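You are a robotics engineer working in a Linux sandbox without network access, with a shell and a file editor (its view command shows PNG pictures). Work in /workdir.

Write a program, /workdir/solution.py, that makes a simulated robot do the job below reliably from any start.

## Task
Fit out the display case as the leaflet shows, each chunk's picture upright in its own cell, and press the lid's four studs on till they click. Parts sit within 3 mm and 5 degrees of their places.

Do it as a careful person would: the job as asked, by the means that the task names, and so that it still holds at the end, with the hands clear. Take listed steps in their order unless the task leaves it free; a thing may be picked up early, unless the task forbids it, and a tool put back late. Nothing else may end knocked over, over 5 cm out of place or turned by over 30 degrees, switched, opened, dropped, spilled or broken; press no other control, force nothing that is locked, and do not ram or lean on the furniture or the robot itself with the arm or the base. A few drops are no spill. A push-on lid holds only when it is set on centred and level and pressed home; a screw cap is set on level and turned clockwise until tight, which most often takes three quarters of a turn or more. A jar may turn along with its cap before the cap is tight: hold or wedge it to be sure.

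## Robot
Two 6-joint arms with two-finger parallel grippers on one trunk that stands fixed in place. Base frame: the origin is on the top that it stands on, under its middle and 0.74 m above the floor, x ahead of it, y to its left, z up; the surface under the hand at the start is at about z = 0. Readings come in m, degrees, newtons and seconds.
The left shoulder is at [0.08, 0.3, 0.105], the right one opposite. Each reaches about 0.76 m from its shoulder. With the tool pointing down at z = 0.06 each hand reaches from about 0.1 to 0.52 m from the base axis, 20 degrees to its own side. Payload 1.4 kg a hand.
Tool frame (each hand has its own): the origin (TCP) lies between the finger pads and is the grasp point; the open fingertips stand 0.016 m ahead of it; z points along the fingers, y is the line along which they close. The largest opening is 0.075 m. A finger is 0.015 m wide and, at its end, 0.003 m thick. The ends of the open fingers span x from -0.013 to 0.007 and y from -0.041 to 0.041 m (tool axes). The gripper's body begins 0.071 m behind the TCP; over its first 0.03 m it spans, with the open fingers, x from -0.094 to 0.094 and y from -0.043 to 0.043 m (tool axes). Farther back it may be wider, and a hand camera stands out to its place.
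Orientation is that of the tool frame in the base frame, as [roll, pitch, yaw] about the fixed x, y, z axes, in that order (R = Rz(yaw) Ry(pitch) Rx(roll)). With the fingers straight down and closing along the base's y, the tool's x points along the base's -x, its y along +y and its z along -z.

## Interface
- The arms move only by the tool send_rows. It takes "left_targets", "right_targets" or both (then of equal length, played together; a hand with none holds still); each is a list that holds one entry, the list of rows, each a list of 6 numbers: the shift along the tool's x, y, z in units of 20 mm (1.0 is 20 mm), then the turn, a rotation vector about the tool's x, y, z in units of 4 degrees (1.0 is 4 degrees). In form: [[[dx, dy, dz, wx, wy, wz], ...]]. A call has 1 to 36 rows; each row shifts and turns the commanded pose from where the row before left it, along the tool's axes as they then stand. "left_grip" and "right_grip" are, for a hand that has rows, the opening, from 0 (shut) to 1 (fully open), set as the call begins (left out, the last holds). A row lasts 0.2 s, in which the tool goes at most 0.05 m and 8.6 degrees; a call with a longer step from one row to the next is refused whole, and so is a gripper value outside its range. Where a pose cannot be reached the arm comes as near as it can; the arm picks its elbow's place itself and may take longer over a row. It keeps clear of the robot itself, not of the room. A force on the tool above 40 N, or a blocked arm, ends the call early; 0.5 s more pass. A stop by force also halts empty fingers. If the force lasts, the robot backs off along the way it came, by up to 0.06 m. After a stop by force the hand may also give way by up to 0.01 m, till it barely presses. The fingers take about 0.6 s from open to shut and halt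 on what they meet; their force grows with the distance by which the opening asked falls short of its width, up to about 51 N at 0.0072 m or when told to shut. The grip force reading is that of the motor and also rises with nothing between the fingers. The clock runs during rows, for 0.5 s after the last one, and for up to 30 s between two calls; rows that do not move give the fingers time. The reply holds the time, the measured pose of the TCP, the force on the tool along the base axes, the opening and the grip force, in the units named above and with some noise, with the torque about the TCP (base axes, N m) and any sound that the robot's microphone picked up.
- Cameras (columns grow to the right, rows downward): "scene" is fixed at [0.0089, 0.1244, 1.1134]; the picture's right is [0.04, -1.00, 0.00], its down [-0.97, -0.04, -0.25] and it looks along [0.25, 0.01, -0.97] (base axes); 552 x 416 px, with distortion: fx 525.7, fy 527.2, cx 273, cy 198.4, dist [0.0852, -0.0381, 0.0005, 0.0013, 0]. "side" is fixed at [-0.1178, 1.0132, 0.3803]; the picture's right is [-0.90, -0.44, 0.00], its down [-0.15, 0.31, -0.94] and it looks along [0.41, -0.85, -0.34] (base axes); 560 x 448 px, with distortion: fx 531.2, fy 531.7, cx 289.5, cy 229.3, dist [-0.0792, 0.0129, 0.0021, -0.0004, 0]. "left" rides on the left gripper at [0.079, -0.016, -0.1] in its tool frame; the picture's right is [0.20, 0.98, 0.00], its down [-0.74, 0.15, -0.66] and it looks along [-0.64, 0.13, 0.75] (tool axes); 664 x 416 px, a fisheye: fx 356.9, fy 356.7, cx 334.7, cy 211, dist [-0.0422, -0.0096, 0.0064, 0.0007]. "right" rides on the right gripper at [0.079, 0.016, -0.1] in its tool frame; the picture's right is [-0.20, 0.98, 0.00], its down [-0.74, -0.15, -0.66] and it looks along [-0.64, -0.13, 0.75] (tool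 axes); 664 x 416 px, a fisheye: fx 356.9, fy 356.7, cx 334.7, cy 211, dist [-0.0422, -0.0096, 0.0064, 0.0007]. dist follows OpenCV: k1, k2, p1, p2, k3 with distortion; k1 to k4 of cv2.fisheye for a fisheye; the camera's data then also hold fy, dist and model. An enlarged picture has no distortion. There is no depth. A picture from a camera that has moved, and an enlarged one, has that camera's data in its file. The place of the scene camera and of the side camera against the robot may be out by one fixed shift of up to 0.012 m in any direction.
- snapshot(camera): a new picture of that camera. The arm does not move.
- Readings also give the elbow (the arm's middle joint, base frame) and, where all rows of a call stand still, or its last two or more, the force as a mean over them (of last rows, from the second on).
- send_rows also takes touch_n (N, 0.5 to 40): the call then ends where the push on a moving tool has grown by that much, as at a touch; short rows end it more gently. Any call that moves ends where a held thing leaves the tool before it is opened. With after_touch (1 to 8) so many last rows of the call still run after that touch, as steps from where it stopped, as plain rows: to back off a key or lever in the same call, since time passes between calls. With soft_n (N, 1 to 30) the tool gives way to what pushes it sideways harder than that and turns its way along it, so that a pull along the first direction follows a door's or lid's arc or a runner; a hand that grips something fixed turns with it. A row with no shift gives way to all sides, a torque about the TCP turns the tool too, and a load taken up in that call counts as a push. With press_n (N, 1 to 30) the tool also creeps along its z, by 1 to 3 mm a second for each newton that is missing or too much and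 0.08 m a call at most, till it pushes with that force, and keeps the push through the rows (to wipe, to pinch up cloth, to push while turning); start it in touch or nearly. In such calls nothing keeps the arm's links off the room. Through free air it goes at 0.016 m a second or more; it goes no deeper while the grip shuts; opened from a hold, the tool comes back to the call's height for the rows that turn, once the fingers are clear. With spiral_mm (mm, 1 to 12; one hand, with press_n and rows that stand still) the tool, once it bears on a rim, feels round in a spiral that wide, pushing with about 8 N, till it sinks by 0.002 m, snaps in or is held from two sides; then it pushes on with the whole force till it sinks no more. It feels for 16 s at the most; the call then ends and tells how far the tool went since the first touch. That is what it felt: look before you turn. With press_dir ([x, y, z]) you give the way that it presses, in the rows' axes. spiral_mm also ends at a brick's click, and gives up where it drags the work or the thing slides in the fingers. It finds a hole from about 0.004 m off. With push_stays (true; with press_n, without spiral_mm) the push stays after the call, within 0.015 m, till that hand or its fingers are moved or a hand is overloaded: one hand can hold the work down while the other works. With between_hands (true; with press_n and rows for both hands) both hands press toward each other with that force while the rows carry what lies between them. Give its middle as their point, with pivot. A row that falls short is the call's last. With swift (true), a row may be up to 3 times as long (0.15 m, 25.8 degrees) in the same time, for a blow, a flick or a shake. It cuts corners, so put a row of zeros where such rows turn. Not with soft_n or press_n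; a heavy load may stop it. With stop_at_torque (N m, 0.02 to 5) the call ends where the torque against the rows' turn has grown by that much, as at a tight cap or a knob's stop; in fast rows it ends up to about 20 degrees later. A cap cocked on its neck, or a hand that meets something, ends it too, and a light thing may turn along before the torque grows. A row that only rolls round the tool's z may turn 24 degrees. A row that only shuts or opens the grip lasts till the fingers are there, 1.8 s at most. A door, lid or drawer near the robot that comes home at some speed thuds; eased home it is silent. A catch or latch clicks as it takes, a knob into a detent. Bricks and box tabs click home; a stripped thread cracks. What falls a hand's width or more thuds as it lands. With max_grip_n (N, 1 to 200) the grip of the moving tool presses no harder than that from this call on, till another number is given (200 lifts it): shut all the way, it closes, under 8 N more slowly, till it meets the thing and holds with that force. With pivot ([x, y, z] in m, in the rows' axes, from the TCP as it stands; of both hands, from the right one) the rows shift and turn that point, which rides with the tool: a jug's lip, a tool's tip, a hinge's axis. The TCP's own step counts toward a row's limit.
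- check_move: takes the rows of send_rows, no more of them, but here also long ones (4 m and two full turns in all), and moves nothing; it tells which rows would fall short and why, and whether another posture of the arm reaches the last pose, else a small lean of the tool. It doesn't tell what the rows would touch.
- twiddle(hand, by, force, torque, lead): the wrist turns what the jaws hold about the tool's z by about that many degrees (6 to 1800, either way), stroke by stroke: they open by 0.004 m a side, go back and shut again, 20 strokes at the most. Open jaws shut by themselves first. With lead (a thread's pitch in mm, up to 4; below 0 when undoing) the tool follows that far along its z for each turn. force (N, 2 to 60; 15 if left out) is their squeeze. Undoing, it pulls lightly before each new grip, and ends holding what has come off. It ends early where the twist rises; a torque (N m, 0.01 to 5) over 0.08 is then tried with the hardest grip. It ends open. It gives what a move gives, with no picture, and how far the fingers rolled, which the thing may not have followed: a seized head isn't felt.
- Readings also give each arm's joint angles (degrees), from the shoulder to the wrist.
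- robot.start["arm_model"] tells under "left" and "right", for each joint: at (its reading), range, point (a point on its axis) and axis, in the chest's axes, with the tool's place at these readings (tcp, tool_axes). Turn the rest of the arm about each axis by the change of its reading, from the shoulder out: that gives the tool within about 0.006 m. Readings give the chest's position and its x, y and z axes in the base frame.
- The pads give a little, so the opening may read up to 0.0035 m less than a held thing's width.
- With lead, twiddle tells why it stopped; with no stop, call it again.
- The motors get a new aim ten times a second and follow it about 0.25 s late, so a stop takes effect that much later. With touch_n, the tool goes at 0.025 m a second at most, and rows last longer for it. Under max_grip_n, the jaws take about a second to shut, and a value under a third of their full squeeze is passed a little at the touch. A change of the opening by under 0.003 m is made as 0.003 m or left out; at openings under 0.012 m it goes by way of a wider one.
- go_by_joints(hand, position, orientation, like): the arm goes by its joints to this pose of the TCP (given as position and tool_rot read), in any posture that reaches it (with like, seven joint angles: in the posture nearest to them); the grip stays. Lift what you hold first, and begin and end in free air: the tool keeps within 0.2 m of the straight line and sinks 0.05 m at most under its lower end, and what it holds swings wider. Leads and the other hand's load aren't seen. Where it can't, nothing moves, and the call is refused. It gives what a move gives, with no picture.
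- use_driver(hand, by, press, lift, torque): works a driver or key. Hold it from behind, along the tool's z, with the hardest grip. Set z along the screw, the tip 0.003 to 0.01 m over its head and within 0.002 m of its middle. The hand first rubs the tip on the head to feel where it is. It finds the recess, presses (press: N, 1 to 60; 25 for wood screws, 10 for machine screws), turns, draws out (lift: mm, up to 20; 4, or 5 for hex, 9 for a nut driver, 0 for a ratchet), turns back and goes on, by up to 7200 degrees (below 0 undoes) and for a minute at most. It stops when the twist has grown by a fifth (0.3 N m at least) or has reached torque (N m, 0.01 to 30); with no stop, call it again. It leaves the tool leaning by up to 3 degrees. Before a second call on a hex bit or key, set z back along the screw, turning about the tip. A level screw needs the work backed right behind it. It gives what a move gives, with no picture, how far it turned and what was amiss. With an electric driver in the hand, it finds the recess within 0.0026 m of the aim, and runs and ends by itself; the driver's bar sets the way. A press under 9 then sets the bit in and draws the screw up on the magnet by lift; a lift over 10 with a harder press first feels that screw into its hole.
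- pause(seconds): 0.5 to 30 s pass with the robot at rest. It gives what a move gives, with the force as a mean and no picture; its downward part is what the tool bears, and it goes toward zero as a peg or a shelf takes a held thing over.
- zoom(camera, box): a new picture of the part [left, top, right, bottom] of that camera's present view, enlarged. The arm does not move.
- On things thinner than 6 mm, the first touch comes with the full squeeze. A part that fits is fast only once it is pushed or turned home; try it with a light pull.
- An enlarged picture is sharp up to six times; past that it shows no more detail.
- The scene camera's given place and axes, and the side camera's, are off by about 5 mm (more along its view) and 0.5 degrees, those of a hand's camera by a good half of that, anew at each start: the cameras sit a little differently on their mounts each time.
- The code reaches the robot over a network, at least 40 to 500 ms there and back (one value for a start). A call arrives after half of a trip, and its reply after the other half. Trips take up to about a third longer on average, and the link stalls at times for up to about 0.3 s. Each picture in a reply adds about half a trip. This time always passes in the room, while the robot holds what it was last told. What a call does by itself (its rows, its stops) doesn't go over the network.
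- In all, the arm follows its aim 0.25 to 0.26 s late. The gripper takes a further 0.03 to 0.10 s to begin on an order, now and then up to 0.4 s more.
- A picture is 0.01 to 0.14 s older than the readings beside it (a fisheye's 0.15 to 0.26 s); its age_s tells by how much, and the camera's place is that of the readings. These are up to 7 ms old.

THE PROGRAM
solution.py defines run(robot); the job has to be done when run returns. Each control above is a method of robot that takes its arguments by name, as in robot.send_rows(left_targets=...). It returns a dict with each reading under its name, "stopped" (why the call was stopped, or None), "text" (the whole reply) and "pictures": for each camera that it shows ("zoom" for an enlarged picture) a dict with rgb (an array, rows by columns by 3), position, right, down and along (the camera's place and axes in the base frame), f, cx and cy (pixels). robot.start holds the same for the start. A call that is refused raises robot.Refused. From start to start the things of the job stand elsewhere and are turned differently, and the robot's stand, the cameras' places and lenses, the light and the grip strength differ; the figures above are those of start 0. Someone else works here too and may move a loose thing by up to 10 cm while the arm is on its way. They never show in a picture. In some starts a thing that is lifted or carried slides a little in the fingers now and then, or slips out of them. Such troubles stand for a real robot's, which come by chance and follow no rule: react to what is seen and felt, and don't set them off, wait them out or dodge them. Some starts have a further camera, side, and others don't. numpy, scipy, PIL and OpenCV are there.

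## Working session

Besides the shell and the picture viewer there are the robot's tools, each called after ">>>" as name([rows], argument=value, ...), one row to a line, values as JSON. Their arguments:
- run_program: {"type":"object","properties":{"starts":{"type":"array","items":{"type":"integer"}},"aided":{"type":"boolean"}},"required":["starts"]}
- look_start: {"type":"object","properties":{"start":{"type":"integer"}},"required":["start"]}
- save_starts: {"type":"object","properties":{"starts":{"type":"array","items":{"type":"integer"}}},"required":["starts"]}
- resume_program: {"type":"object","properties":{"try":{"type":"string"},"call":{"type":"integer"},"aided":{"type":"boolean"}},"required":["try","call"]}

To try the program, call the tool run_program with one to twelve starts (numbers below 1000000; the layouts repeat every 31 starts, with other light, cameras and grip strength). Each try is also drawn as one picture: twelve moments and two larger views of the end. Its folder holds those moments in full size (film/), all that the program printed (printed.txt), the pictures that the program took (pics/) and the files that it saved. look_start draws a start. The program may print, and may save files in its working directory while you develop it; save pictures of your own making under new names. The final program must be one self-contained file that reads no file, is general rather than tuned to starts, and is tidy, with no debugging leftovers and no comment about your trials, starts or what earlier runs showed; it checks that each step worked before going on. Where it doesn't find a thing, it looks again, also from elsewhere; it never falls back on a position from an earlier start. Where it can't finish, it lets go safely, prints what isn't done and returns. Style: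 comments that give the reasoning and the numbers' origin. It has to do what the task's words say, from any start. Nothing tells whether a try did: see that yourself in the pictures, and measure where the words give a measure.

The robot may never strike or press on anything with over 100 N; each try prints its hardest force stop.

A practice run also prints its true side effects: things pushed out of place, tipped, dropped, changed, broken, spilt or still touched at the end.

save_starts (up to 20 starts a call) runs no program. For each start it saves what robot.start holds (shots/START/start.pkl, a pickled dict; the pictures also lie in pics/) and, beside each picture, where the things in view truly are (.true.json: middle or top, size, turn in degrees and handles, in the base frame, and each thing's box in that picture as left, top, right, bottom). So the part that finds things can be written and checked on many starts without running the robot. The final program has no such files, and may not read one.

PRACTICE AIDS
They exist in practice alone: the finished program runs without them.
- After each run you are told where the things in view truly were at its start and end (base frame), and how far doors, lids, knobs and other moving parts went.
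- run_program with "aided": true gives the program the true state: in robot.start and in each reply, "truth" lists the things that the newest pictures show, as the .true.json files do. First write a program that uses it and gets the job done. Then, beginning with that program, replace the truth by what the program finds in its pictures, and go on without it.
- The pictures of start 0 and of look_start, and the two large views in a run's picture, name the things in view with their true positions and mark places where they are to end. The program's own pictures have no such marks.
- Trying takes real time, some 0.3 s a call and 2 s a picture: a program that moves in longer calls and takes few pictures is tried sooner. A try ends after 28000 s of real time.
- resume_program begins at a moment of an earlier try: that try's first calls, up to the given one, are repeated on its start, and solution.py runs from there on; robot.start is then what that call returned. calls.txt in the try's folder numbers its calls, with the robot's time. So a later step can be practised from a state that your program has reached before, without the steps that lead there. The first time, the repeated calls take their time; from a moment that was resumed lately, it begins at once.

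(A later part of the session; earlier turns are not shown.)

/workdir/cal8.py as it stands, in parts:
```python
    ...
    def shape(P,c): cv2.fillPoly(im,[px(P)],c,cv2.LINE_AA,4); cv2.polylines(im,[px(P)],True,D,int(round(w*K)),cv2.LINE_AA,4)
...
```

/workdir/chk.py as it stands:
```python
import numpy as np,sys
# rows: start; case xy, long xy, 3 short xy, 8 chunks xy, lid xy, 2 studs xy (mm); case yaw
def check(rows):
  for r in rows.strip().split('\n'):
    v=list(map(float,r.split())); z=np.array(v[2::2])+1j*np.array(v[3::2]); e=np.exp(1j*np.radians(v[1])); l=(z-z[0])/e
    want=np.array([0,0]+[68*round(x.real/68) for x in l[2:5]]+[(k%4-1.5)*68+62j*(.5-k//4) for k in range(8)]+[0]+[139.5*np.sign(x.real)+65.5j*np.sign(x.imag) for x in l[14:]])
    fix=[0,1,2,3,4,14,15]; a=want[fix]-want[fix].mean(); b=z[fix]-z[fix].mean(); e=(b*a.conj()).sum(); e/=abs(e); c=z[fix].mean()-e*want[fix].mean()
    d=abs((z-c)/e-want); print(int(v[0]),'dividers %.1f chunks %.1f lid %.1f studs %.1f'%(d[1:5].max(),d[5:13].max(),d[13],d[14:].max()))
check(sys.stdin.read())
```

View /workdir/runs/082_start188/film.png

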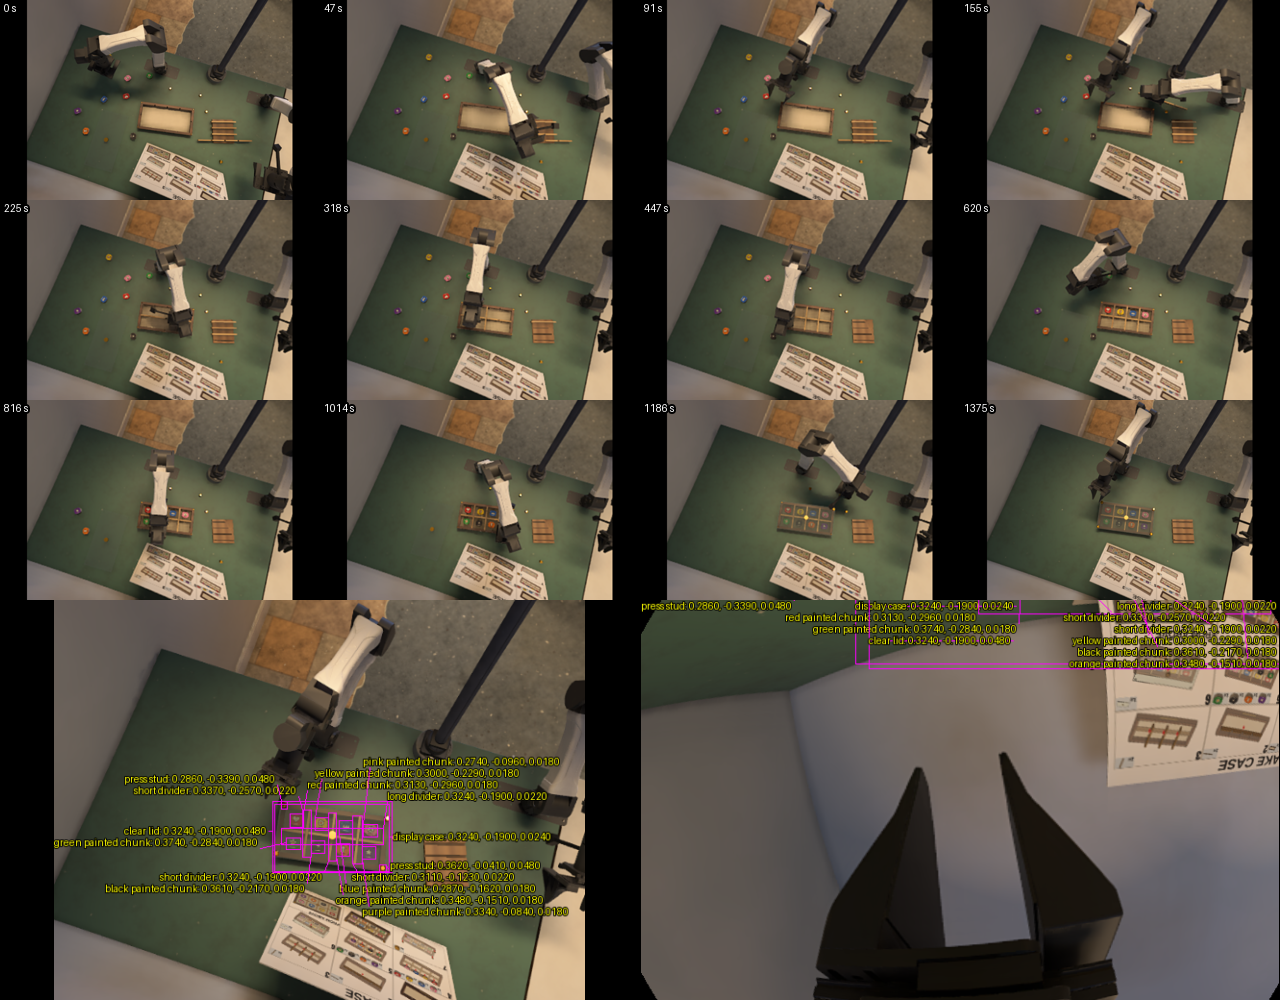

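```bash
cd /workdir && ls runs/082_start183/pics | tail -3; ls runs/082_start183/pics | wc -l; tail -3 runs/082_start183/calls.txt | cut -c1-200; for d in runs/082*; do echo "$d snaps $(grep -c 'snap\b' $d/calls.txt) left-tool $(grep -c 'left the tool' $d/calls.txt)"; done; python - <<'E'
import glob,cv2,numpy as np
ims=[]
for d in sorted(glob.glob('runs/082*')):
    f=sorted(glob.glob(d+'/film/11*'))[0]; im=cv2.imread(f); h,w=im.shape[:2]
    im=cv2.resize(im[int(h*.3):int(h*.85),int(w*.25):int(w*.8)],(400,300),interpolation=cv2.INTER_CUBIC); im=(255*(im/255)**.7).astype('uint8'); cv2.putText(im,d[-3:],(5,20),0,.6,(255,255,255),2); ims.append(im)
print(h,w)
cv2.imwrite('v/ends82.png',np.vstack([np.hstack(ims[k:k+4]) for k in (0,4,8)]))
E
```

```text
687_left.png
689_left.json
689_left.png
496
637 1257.5 s send_rows
638 1257.7 s snapshot
639 1261.6 s send_rows
runs/082_start183 snaps 0 left-tool 0
runs/082_start184 snaps 0 left-tool 0
runs/082_start185 snaps 0 left-tool 0
runs/082_start186 snaps 0 left-tool 0
runs/082_start187 snaps 0 left-tool 0
runs/082_start188 snaps 0 left-tool 0
runs/082_start189 snaps 0 left-tool 0
runs/082_start190 snaps 0 left-tool 0
runs/082_start191 snaps 0 left-tool 0
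runs/082_start192 snaps 0 left-tool 0
runs/082_start193 snaps 0 left-tool 0
runs/082_start204 snaps 0 left-tool 0
400 640
```

View /workdir/v/ends82.png

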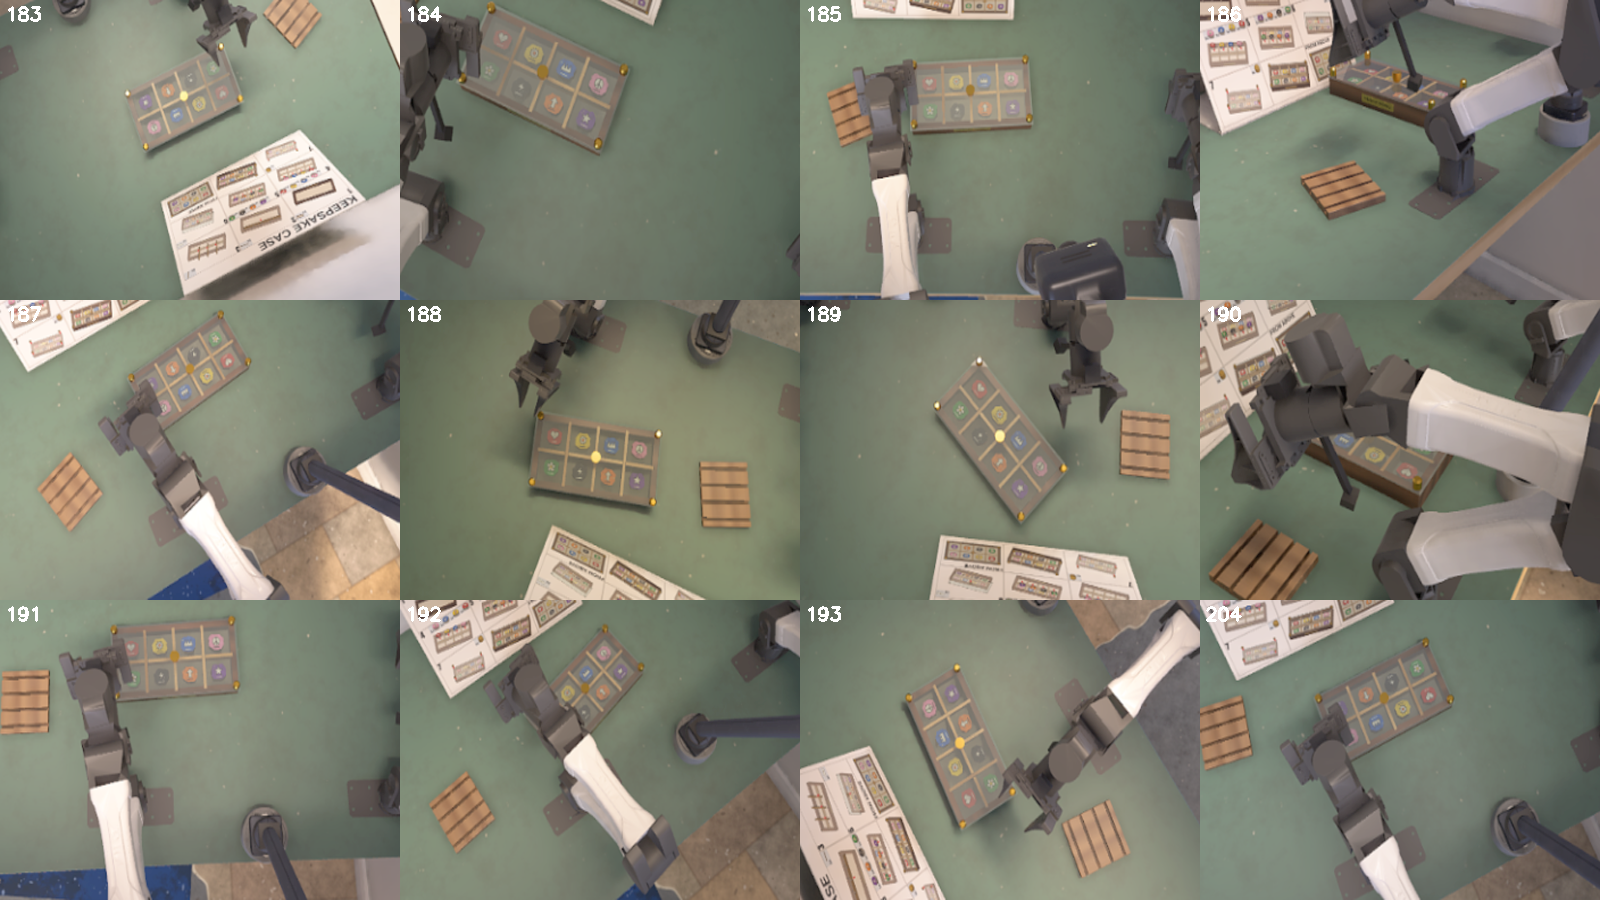

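>>> run_program(starts=[194,195,196,197,198,199,200,201,202,203])

```text
start 194: the program ran to its end; ended at 1246 s after 598 calls; force stops 0; side effects: none; picture: runs/083_start194/film.png
truly, at the start (base frame, m): display case middle [0.338, 0.201, 0.024], turned -90.0 degrees; long divider middle [0.334, 0.554, 0.019], turned -70.0 degrees; short divider middle [0.244, 0.521, 0.019], turned -70.0 degrees; short divider middle [0.274, 0.532, 0.019], turned -70.0 degrees; short divider middle [0.304, 0.543, 0.019], turned -70.0 degrees; red painted chunk middle [0.278, -0.027, 0.01], turned -176.0 degrees; yellow painted chunk middle [0.182, -0.066, 0.01], turned -63.0 degrees; blue painted chunk middle [0.202, -0.229, 0.01], turned -69.0 degrees; pink painted chunk middle [0.485, 0.194, 0.01], turned -31.0 degrees; green painted chunk middle [0.09, -0.126, 0.01], turned -171.0 degrees; black painted chunk middle [0.131, 0.022, 0.01], turned 58.0 degrees; orange painted chunk middle [0.258, -0.176, 0.01], turned -7.0 degrees; purple painted chunk middle [0.452, 0.114, 0.01], turned 70.0 degrees; clear lid middle [0.505, -0.2, 0.012], turned 51.0 degrees; press stud middle [0.495, 0.47, 0.008], turned 134.0 degrees; press stud middle [0.17, 0.471, 0.008], turned 130.0 degrees
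truly, at the end (base frame, m): display case middle [0.337, 0.201, 0.024], turned -90.0 degrees; long divider middle [0.337, 0.201, 0.022], turned -90.0 degrees; short divider middle [0.337, 0.133, 0.022], turned -180.0 degrees; short divider middle [0.337, 0.269, 0.022], turned 0.0 degrees; short divider middle [0.337, 0.201, 0.022], turned -180.0 degrees; red painted chunk middle [0.367, 0.303, 0.018], turned -91.0 degrees; yellow painted chunk middle [0.368, 0.234, 0.018], turned -90.0 degrees; blue painted chunk middle [0.368, 0.167, 0.018], turned -90.0 degrees; pink painted chunk middle [0.367, 0.099, 0.018], turned -90.0 degrees; green painted chunk middle [0.305, 0.302, 0.018], turned -90.0 degrees; black painted chunk middle [0.306, 0.234, 0.018], turned -90.0 degrees; orange painted chunk middle [0.306, 0.167, 0.018], turned -90.0 degrees; purple painted chunk middle [0.306, 0.1, 0.018], turned -90.0 degrees; clear lid middle [0.336, 0.202, 0.048], turned 90.0 degrees; press stud middle [0.402, 0.34, 0.048], turned -179.0 degrees; press stud middle [0.272, 0.062, 0.048], turned -154.0 degrees
The display case is fitted out and its studs have clicked.

start 195: the program ran to its end; ended at 989 s after 540 calls; force stops 0; side effects: none; picture: runs/083_start195/film.png
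truly, at the start (base frame, m): display case middle [0.352, 0.199, 0.024], turned -83.0 degrees; long divider middle [0.346, 0.532, 0.019], turned -78.0 degrees; short divider middle [0.253, 0.512, 0.019], turned -78.0 degrees; short divider middle [0.284, 0.519, 0.019], turned -78.0 degrees; short divider middle [0.315, 0.525, 0.019], turned -78.0 degrees; red painted chunk middle [0.387, -0.015, 0.01], turned -121.0 degrees; yellow painted chunk middle [0.18, 0.19, 0.01], turned -90.0 degrees; blue painted chunk middle [0.26, 0.002, 0.01], turned -40.0 degrees; pink painted chunk middle [0.238, -0.177, 0.01], turned -151.0 degrees; green painted chunk middle [0.094, -0.17, 0.01], turned -129.0 degrees; black painted chunk middle [0.132, 0.127, 0.01], turned -24.0 degrees; orange painted chunk middle [0.114, -0.024, 0.01], turned -92.0 degrees; purple painted chunk middle [0.276, -0.061, 0.01], turned 107.0 degrees; clear lid middle [0.539, -0.143, 0.012], turned -73.0 degrees; press stud middle [0.437, 0.456, 0.008], turned 0.0 degrees; press stud middle [0.255, 0.386, 0.008], turned -151.0 degrees
truly, at the end (base frame, m): display case middle [0.351, 0.199, 0.024], turned -84.0 degrees; long divider middle [0.35, 0.199, 0.022], turned -84.0 degrees; short divider middle [0.358, 0.132, 0.022], turned -173.0 degrees; short divider middle [0.343, 0.267, 0.022], turned -173.0 degrees; short divider middle [0.35, 0.199, 0.022], turned -173.0 degrees; red painted chunk middle [0.369, 0.304, 0.018], turned -85.0 degrees; yellow painted chunk middle [0.378, 0.237, 0.018], turned -83.0 degrees; blue painted chunk middle [0.385, 0.169, 0.018], turned -83.0 degrees; pink painted chunk middle [0.393, 0.102, 0.018], turned -83.0 degrees; green painted chunk middle [0.307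, 0.296, 0.018], turned -84.0 degrees; black painted chunk middle [0.316, 0.231, 0.018], turned -83.0 degrees; orange painted chunk middle [0.323, 0.162, 0.018], turned -84.0 degrees; purple painted chunk middle [0.331, 0.095, 0.018], turned -83.0 degrees; clear lid middle [0.35, 0.2, 0.048], turned 96.0 degrees; press stud middle [0.4, 0.345, 0.048], turned 97.0 degrees; press stud middle [0.27, 0.33, 0.048], turned -129.0 degrees
The display case is fitted out and its studs have clicked.

start 196: the program ran to its end; ended at 1205 s after 601 calls; force stops 0; side effects: none; picture: runs/083_start196/film.png
truly, at the start (base frame, m): display case middle [0.338, 0.161, 0.024], turned -93.0 degrees; long divider middle [0.328, 0.471, 0.019], turned -93.0 degrees; short divider middle [0.232, 0.477, 0.019], turned -93.0 degrees; short divider middle [0.264, 0.475, 0.019], turned -93.0 degrees; short divider middle [0.296, 0.473, 0.019], turned -93.0 degrees; red painted chunk middle [0.473, 0.069, 0.01], turned -49.0 degrees; yellow painted chunk middle [0.184, 0.235, 0.01], turned 14.0 degrees; blue painted chunk middle [0.409, -0.384, 0.01], turned -171.0 degrees; pink painted chunk middle [0.146, 0.007, 0.01], turned 156.0 degrees; green painted chunk middle [0.287, -0.026, 0.01], turned -91.0 degrees; black painted chunk middle [0.457, 0.167, 0.01], turned 95.0 degrees; orange painted chunk middle [0.257, -0.161, 0.01], turned 19.0 degrees; purple painted chunk middle [0.248, -0.293, 0.01], turned 61.0 degrees; clear lid middle [0.546, -0.193, 0.012], turned 45.0 degrees; press stud middle [0.23, 0.283, 0.008], turned 69.0 degrees; press stud middle [0.433, 0.37, 0.008], turned -120.0 degrees
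truly, at the end (base frame, m): display case middle [0.338, 0.161, 0.024], turned -93.0 degrees; long divider middle [0.337, 0.161, 0.022], turned -93.0 degrees; short divider middle [0.334, 0.093, 0.022], turned 177.0 degrees; short divider middle [0.34, 0.229, 0.022], turned 178.0 degrees; short divider middle [0.337, 0.161, 0.022], turned 177.0 degrees; red painted chunk middle [0.374, 0.261, 0.018], turned -95.0 degrees; yellow painted chunk middle [0.37, 0.194, 0.018], turned -93.0 degrees; blue painted chunk middle [0.366, 0.125, 0.018], turned -93.0 degrees; pink painted chunk middle [0.364, 0.057, 0.018], turned -92.0 degrees; green painted chunk middle [0.311, 0.264, 0.018], turned -93.0 degrees; black painted chunk middle [0.308, 0.197, 0.018], turned -92.0 degrees; orange painted chunk middle [0.304, 0.129, 0.018], turned -93.0 degrees; purple painted chunk middle [0.302, 0.06, 0.018], turned -92.0 degrees; clear lid middle [0.337, 0.16, 0.048], turned -93.0 degrees; press stud middle [0.266, 0.025, 0.048], turned -7.0 degrees; press stud middle [0.409, 0.297, 0.048], turned -106.0 degrees
The display case is fitted out and its studs have clicked.

start 197: the program ran to its end; ended at 1335 s after 589 calls; force stops 0; side effects: none; picture: runs/083_start197/film.png
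truly, at the start (base frame, m): display case middle [0.231, 0.161, 0.024], turned -94.0 degrees; long divider middle [0.328, 0.48, 0.019], turned -73.0 degrees; short divider middle [0.237, 0.451, 0.019], turned -73.0 degrees; short divider middle [0.267, 0.461, 0.019], turned -73.0 degrees; short divider middle [0.298, 0.47, 0.019], turned -73.0 degrees; red painted chunk middle [0.321, -0.113, 0.01], turned 106.0 degrees; yellow painted chunk middle [0.283, -0.21, 0.01], turned -178.0 degrees; blue painted chunk middle [0.418, -0.315, 0.01], turned 100.0 degrees; pink painted chunk middle [0.368, 0.205, 0.01], turned 147.0 degrees; green painted chunk middle [0.382, -0.025, 0.01], turned 170.0 degrees; black painted chunk middle [0.224, -0.25, 0.01], turned -29.0 degrees; orange painted chunk middle [0.218, -0.148, 0.01], turned -3.0 degrees; purple painted chunk middle [0.293, -0.42, 0.01], turned -152.0 degrees; clear lid middle [0.538, -0.172, 0.012], turned 168.0 degrees; press stud middle [0.404, 0.326, 0.008], turned 115.0 degrees; press stud middle [0.528, 0.539, 0.008], turned 84.0 degrees
truly, at the end (base frame, m): display case middle [0.231, 0.161, 0.024], turned -94.0 degrees; long divider middle [0.23, 0.161, 0.022], turned -94.0 degrees; short divider middle [0.225, 0.093, 0.022], turned -4.0 degrees; short divider middle [0.236, 0.229, 0.022], turned -4.0 degrees; short divider middle [0.23, 0.161, 0.022], turned -4.0 degrees; red painted chunk middle [0.269, 0.261, 0.018], turned -94.0 degrees; yellow painted chunk middle [0.264, 0.193, 0.018], turned -94.0 degrees; blue painted chunk middle [0.258, 0.125, 0.018], turned -94.0 degrees; pink painted chunk middle [0.254, 0.057, 0.018], turned -94.0 degrees; green painted chunk middle [0.207, 0.265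, 0.018], turned -94.0 degrees; black painted chunk middle [0.203, 0.197, 0.018], turned -94.0 degrees; orange painted chunk middle [0.196, 0.13, 0.018], turned -94.0 degrees; purple painted chunk middle [0.191, 0.062, 0.018], turned -94.0 degrees; clear lid middle [0.23, 0.162, 0.048], turned -94.0 degrees; press stud middle [0.306, 0.295, 0.048], turned 95.0 degrees; press stud middle [0.285, 0.018, 0.048], turned 82.0 degrees
The display case is fitted out and its studs have clicked.

start 198: the program ran to its end; ended at 1277 s after 589 calls; force stops 0; side effects: none; picture: runs/083_start198/film.png
truly, at the start (base frame, m): display case middle [0.367, 0.193, 0.024], turned -76.0 degrees; long divider middle [0.227, 0.39, 0.019], turned -95.0 degrees; short divider middle [0.131, 0.398, 0.019], turned -95.0 degrees; short divider middle [0.163, 0.395, 0.019], turned -95.0 degrees; short divider middle [0.195, 0.392, 0.019], turned -95.0 degrees; red painted chunk middle [0.129, 0.079, 0.01], turned -90.0 degrees; yellow painted chunk middle [0.135, 0.146, 0.01], turned 35.0 degrees; blue painted chunk middle [0.31, -0.043, 0.01], turned 79.0 degrees; pink painted chunk middle [0.139, 0.251, 0.01], turned -70.0 degrees; green painted chunk middle [0.214, -0.148, 0.01], turned -29.0 degrees; black painted chunk middle [0.308, -0.214, 0.01], turned -22.0 degrees; orange painted chunk middle [0.241, -0.017, 0.01], turned 83.0 degrees; purple painted chunk middle [0.186, -0.063, 0.01], turned 57.0 degrees; clear lid middle [0.622, -0.146, 0.012], turned -100.0 degrees; press stud middle [0.397, 0.658, 0.008], turned -110.0 degrees; press stud middle [0.43, 0.434, 0.008], turned 120.0 degrees
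truly, at the end (base frame, m): display case middle [0.366, 0.193, 0.024], turned -77.0 degrees; long divider middle [0.366, 0.193, 0.022], turned -77.0 degrees; short divider middle [0.382, 0.127, 0.022], turned 13.0 degrees; short divider middle [0.35, 0.259, 0.022], turned -166.0 degrees; short divider middle [0.366, 0.193, 0.022], turned -166.0 degrees; red painted chunk middle [0.372, 0.299, 0.018], turned -77.0 degrees; yellow painted chunk middle [0.388, 0.233, 0.018], turned -76.0 degrees; blue painted chunk middle [0.404, 0.167, 0.018], turned -76.0 degrees; pink painted chunk middle [0.42, 0.102, 0.018], turned -79.0 degrees; green painted chunk middle [0.313, 0.286, 0.018], turned -76.0 degrees; black painted chunk middle [0.328, 0.22, 0.018], turned -76.0 degrees; orange painted chunk middle [0.344, 0.152, 0.018], turned -76.0 degrees; purple painted chunk middle [0.359, 0.086, 0.018], turned -77.0 degrees; clear lid middle [0.366, 0.194, 0.048], turned -77.0 degrees; press stud middle [0.397, 0.343, 0.048], turned 174.0 degrees; press stud middle [0.271, 0.313, 0.048], turned -106.0 degrees
The display case is fitted out and its studs have clicked.

start 199: the program ran to its end; ended at 1127 s after 623 calls; force stops 0; side effects: none; picture: runs/083_start199/film.png
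truly, at the start (base frame, m): display case middle [0.343, 0.207, 0.024], turned -88.0 degrees; long divider middle [0.369, 0.514, 0.019], turned -101.0 degrees; short divider middle [0.275, 0.532, 0.019], turned -101.0 degrees; short divider middle [0.306, 0.526, 0.019], turned -101.0 degrees; short divider middle [0.337, 0.52, 0.019], turned -101.0 degrees; red painted chunk middle [0.151, -0.252, 0.01], turned -113.0 degrees; yellow painted chunk middle [0.221, 0.032, 0.01], turned -150.0 degrees; blue painted chunk middle [0.401, -0.007, 0.01], turned 36.0 degrees; pink painted chunk middle [0.323, -0.002, 0.01], turned -105.0 degrees; green painted chunk middle [0.302, -0.293, 0.01], turned 9.0 degrees; black painted chunk middle [0.455, 0.058, 0.01], turned -8.0 degrees; orange painted chunk middle [0.219, -0.197, 0.01], turned 34.0 degrees; purple painted chunk middle [0.16, 0.217, 0.01], turned 88.0 degrees; clear lid middle [0.485, -0.135, 0.012], turned -3.0 degrees; press stud middle [0.486, 0.375, 0.008], turned 109.0 degrees; press stud middle [0.452, 0.282, 0.008], turned 49.0 degrees
truly, at the end (base frame, m): display case middle [0.342, 0.206, 0.024], turned -88.0 degrees; long divider middle [0.342, 0.206, 0.022], turned -88.0 degrees; short divider middle [0.344, 0.138, 0.022], turned -178.0 degrees; short divider middle [0.34, 0.274, 0.022], turned -178.0 degrees; short divider middle [0.342, 0.206, 0.022], turned -178.0 degrees; red painted chunk middle [0.368, 0.309, 0.018], turned -88.0 degrees; yellow painted chunk middle [0.371, 0.24, 0.018], turned -89.0 degrees; blue painted chunk middle [0.373, 0.172, 0.018], turned -87.0 degrees; pink painted chunk middle [0.376, 0.105, 0.018], turned -88.0 degrees; green painted chunk middle [0.306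, 0.307, 0.018], turned -89.0 degrees; black painted chunk middle [0.31, 0.24, 0.018], turned -89.0 degrees; orange painted chunk middle [0.31, 0.171, 0.018], turned -88.0 degrees; purple painted chunk middle [0.313, 0.103, 0.018], turned -88.0 degrees; clear lid middle [0.341, 0.205, 0.048], turned 92.0 degrees; press stud middle [0.411, 0.069, 0.048], turned 65.0 degrees; press stud middle [0.403, 0.347, 0.048], turned 66.0 degrees
The display case is fitted out and its studs have clicked.

start 200: the program ran to its end; ended at 1210 s after 598 calls; force stops 0; side effects: none; picture: runs/083_start200/film.png
truly, at the start (base frame, m): display case middle [0.272, 0.114, 0.024], turned -171.0 degrees; long divider middle [0.344, 0.558, 0.019], turned -100.0 degrees; short divider middle [0.249, 0.575, 0.019], turned -100.0 degrees; short divider middle [0.281, 0.569, 0.019], turned -100.0 degrees; short divider middle [0.312, 0.564, 0.019], turned -100.0 degrees; red painted chunk middle [0.116, -0.187, 0.01], turned 157.0 degrees; yellow painted chunk middle [0.325, -0.289, 0.01], turned -47.0 degrees; blue painted chunk middle [0.288, -0.071, 0.01], turned 102.0 degrees; pink painted chunk middle [0.182, -0.135, 0.01], turned 158.0 degrees; green painted chunk middle [0.153, -0.283, 0.01], turned -39.0 degrees; black painted chunk middle [0.277, -0.126, 0.01], turned -93.0 degrees; orange painted chunk middle [0.204, -0.044, 0.01], turned 148.0 degrees; purple painted chunk middle [0.259, 0.29, 0.01], turned -89.0 degrees; clear lid middle [0.546, -0.145, 0.012], turned 155.0 degrees; press stud middle [0.325, 0.315, 0.008], turned -9.0 degrees; press stud middle [0.425, 0.266, 0.008], turned -1.0 degrees
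truly, at the end (base frame, m): display case middle [0.272, 0.114, 0.024], turned -171.0 degrees; long divider middle [0.272, 0.114, 0.022], turned -171.0 degrees; short divider middle [0.205, 0.104, 0.022], turned 99.0 degrees; short divider middle [0.339, 0.125, 0.022], turned 99.0 degrees; short divider middle [0.272, 0.115, 0.022], turned 99.0 degrees; red painted chunk middle [0.377, 0.1, 0.018], turned -171.0 degrees; yellow painted chunk middle [0.31, 0.09, 0.018], turned -171.0 degrees; blue painted chunk middle [0.243, 0.079, 0.018], turned -172.0 degrees; pink painted chunk middle [0.176, 0.069, 0.018], turned -171.0 degrees; green painted chunk middle [0.367, 0.161, 0.018], turned -171.0 degrees; black painted chunk middle [0.301, 0.151, 0.018], turned -171.0 degrees; orange painted chunk middle [0.234, 0.14, 0.018], turned -171.0 degrees; purple painted chunk middle [0.167, 0.13, 0.018], turned -170.0 degrees; clear lid middle [0.272, 0.115, 0.048], turned -171.0 degrees; press stud middle [0.125, 0.158, 0.048], turned 119.0 degrees; press stud middle [0.4, 0.2, 0.048], turned -7.0 degrees
The display case is fitted out and its studs have clicked.

start 201: the program ran to its end; ended at 1098 s after 604 calls; force stops 0; side effects: none; picture: runs/083_start201/film.png
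truly, at the start (base frame, m): display case middle [0.34, 0.2, 0.024], turned -90.0 degrees; long divider middle [0.45, 0.526, 0.019], turned -101.0 degrees; short divider middle [0.356, 0.545, 0.019], turned -101.0 degrees; short divider middle [0.387, 0.539, 0.019], turned -101.0 degrees; short divider middle [0.419, 0.533, 0.019], turned -101.0 degrees; red painted chunk middle [0.315, -0.134, 0.01], turned 93.0 degrees; yellow painted chunk middle [0.334, -0.36, 0.01], turned -108.0 degrees; blue painted chunk middle [0.12, 0.083, 0.01], turned -125.0 degrees; pink painted chunk middle [0.459, 0.124, 0.01], turned 147.0 degrees; green painted chunk middle [0.274, -0.287, 0.01], turned 130.0 degrees; black painted chunk middle [0.099, 0.159, 0.01], turned -60.0 degrees; orange painted chunk middle [0.308, -0.016, 0.01], turned -162.0 degrees; purple painted chunk middle [0.464, 0.222, 0.01], turned 122.0 degrees; clear lid middle [0.529, -0.13, 0.012], turned -29.0 degrees; press stud middle [0.248, 0.653, 0.008], turned 52.0 degrees; press stud middle [0.456, 0.325, 0.008], turned 77.0 degrees
truly, at the end (base frame, m): display case middle [0.339, 0.2, 0.024], turned -90.0 degrees; long divider middle [0.339, 0.2, 0.022], turned 90.0 degrees; short divider middle [0.339, 0.132, 0.022], turned -180.0 degrees; short divider middle [0.339, 0.268, 0.022], turned 180.0 degrees; short divider middle [0.339, 0.2, 0.022], turned 180.0 degrees; red painted chunk middle [0.369, 0.302, 0.018], turned -90.0 degrees; yellow painted chunk middle [0.37, 0.233, 0.018], turned -90.0 degrees; blue painted chunk middle [0.371, 0.166, 0.018], turned -90.0 degrees; pink painted chunk middle [0.37, 0.098, 0.018], turned -90.0 degrees; green painted chunk middle [0.307, 0.301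, 0.018], turned -90.0 degrees; black painted chunk middle [0.308, 0.235, 0.018], turned -90.0 degrees; orange painted chunk middle [0.309, 0.165, 0.018], turned -90.0 degrees; purple painted chunk middle [0.308, 0.098, 0.018], turned -90.0 degrees; clear lid middle [0.339, 0.199, 0.048], turned 90.0 degrees; press stud middle [0.405, 0.339, 0.048], turned 23.0 degrees; press stud middle [0.404, 0.061, 0.048], turned 17.0 degrees
The display case is fitted out and its studs have clicked.

start 202: the program ran to its end; ended at 1142 s after 633 calls; force stops 0; side effects: none; picture: runs/083_start202/film.png
truly, at the start (base frame, m): display case middle [0.266, -0.027, 0.024], turned -179.0 degrees; long divider middle [0.376, 0.216, 0.019], turned -91.0 degrees; short divider middle [0.28, 0.217, 0.019], turned -91.0 degrees; short divider middle [0.312, 0.216, 0.019], turned -91.0 degrees; short divider middle [0.344, 0.216, 0.019], turned -91.0 degrees; red painted chunk middle [0.38, -0.613, 0.01], turned -104.0 degrees; yellow painted chunk middle [0.288, -0.147, 0.01], turned 125.0 degrees; blue painted chunk middle [0.17, -0.274, 0.01], turned 176.0 degrees; pink painted chunk middle [0.166, -0.185, 0.01], turned 72.0 degrees; green painted chunk middle [0.368, -0.265, 0.01], turned -38.0 degrees; black painted chunk middle [0.296, -0.262, 0.01], turned 158.0 degrees; orange painted chunk middle [0.355, -0.48, 0.01], turned 33.0 degrees; purple painted chunk middle [0.465, -0.177, 0.01], turned -52.0 degrees; clear lid middle [0.572, -0.546, 0.012], turned 70.0 degrees; press stud middle [0.222, 0.323, 0.008], turned -2.0 degrees; press stud middle [0.429, 0.207, 0.008], turned 154.0 degrees
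truly, at the end (base frame, m): display case middle [0.266, -0.026, 0.024], turned -179.0 degrees; long divider middle [0.266, -0.026, 0.022], turned 1.0 degrees; short divider middle [0.198, -0.027, 0.022], turned -89.0 degrees; short divider middle [0.334, -0.025, 0.022], turned -89.0 degrees; short divider middle [0.266, -0.026, 0.022], turned -89.0 degrees; red painted chunk middle [0.368, -0.056, 0.018], turned -179.0 degrees; yellow painted chunk middle [0.3, -0.056, 0.018], turned -179.0 degrees; blue painted chunk middle [0.232, -0.057, 0.018], turned -179.0 degrees; pink painted chunk middle [0.165, -0.058, 0.018], turned -179.0 degrees; green painted chunk middle [0.367, 0.006, 0.018], turned -179.0 degrees; black painted chunk middle [0.298, 0.006, 0.018], turned -179.0 degrees; orange painted chunk middle [0.232, 0.004, 0.018], turned -179.0 degrees; purple painted chunk middle [0.164, 0.003, 0.018], turned -179.0 degrees; clear lid middle [0.266, -0.026, 0.048], turned -179.0 degrees; press stud middle [0.126, 0.037, 0.048], turned -1.0 degrees; press stud middle [0.406, -0.089, 0.048], turned -85.0 degrees
The display case is fitted out and its studs have clicked.

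start 203: the program ran to its end; ended at 1284 s after 632 calls; force stops 0; side effects: none; picture: runs/083_start203/film.png
truly, at the start (base frame, m): display case middle [0.303, -0.155, 0.024], turned 91.0 degrees; long divider middle [0.318, 0.217, 0.019], turned -97.0 degrees; short divider middle [0.223, 0.228, 0.019], turned -97.0 degrees; short divider middle [0.255, 0.224, 0.019], turned -97.0 degrees; short divider middle [0.286, 0.221, 0.019], turned -97.0 degrees; red painted chunk middle [0.463, -0.284, 0.01], turned 102.0 degrees; yellow painted chunk middle [0.192, -0.359, 0.01], turned -16.0 degrees; blue painted chunk middle [0.129, -0.422, 0.01], turned 82.0 degrees; pink painted chunk middle [0.465, -0.138, 0.01], turned -113.0 degrees; green painted chunk middle [0.327, -0.501, 0.01], turned 129.0 degrees; black painted chunk middle [0.422, -0.529, 0.01], turned -104.0 degrees; orange painted chunk middle [0.393, -0.592, 0.01], turned -33.0 degrees; purple painted chunk middle [0.147, -0.222, 0.01], turned -172.0 degrees; clear lid middle [0.535, -0.403, 0.012], turned 2.0 degrees; press stud middle [0.453, -0.083, 0.008], turned -52.0 degrees; press stud middle [0.56, 0.331, 0.008], turned -92.0 degrees
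truly, at the end (base frame, m): display case middle [0.302, -0.155, 0.024], turned 91.0 degrees; long divider middle [0.302, -0.155, 0.022], turned 91.0 degrees; short divider middle [0.301, -0.087, 0.022], turned 1.0 degrees; short divider middle [0.303, -0.223, 0.022], turned -179.0 degrees; short divider middle [0.302, -0.155, 0.022], turned -179.0 degrees; red painted chunk middle [0.272, -0.257, 0.018], turned 91.0 degrees; yellow painted chunk middle [0.272, -0.189, 0.018], turned 91.0 degrees; blue painted chunk middle [0.27, -0.12, 0.018], turned 91.0 degrees; pink painted chunk middle [0.269, -0.053, 0.018], turned 91.0 degrees; green painted chunk middle [0.334, -0.256, 0.018], turned 91.0 degrees; black painted chunk middle [0.334, -0.187, 0.018], turned 91.0 degrees; orange painted chunk middle [0.332, -0.12, 0.018], turned 91.0 degrees; purple painted chunk middle [0.33, -0.052, 0.018], turned 91.0 degrees; clear lid middle [0.301, -0.155, 0.048], turned 91.0 degrees; press stud middle [0.37, -0.292, 0.048], turned 68.0 degrees; press stud middle [0.24, -0.295, 0.048], turned 147.0 degrees
The display case is fitted out and its studs have clicked.
```

```bash
cd /workdir && python chk.py <<'E'
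194 -90 337 201 337 201 337 133 337 269 337 201 367 303 368 234 368 167 367 99 305 302 306 234 306 167 306 100 336 202 402 340 272 62
195 -84 351 199 350 199 358 132 343 267 350 199 369 304 378 237 385 169 393 102 307 296 316 231 323 162 331 95 350 200 400 345 270 330
196 -93 338 161 337 161 334 93 340 229 337 161 374 261 370 194 366 125 364 57 311 264 308 197 304 129 302 60 337 160 266 25 409 297
197 -94 231 161 230 161 225 93 236 229 230 161 269 261 264 193 258 125 254 57 207 265 203 197 196 130 191 62 230 162 306 295 285 18
198 -77 366 193 366 193 382 127 350 259 366 193 372 299 388 233 404 167 420 102 313 286 328 220 344 152 359 86 366 194 397 343 271 313
199 -88 342 206 342 206 344 138 340 274 342 206 368 309 371 240 373 172 376 105 306 307 310 240 310 171 313 103 341 205 411 69 403 347
200 -171 272 114 272 114 205 104 339 125 272 115 377 100 310 90 243 79 176 69 367 161 301 151 234 140 167 130 272 115 125 158 400 200
201 -90 339 200 339 200 339 132 339 268 339 200 369 302 370 233 371 166 370 98 307 301 308 235 309 165 308 98 339 199 405 339 404 61
202 -179 266 -26 266 -26 198 -27 334 -25 266 -26 368 -56 300 -56 232 -57 165 -58 367 6 298 6 232 4 164 3 266 -26 126 37 406 -89
203 91 302 -155 302 -155 301 -87 303 -223 302 -155 272 -257 272 -189 270 -120 269 -53 334 -256 334 -187 332 -120 330 -52 301 -155 370 -292 240 -295
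E
```

```text
194 dividers 0.1 chunks 1.3 lid 1.4 studs 0.7
195 dividers 0.5 chunks 1.6 lid 1.0 studs 0.5
196 dividers 0.3 chunks 1.3 lid 1.0 studs 0.6
197 dividers 0.5 chunks 1.1 lid 0.9 studs 0.9
198 dividers 0.4 chunks 1.4 lid 1.2 studs 1.0
199 dividers 0.2 chunks 1.9 lid 1.3 studs 0.6
200 dividers 0.7 chunks 1.4 lid 0.7 studs 0.7
201 dividers 0.2 chunks 1.7 lid 1.0 studs 0.6
202 dividers 0.1 chunks 1.6 lid 0.0 studs 0.6
203 dividers 0.5 chunks 1.4 lid 1.1 studs 0.9
```

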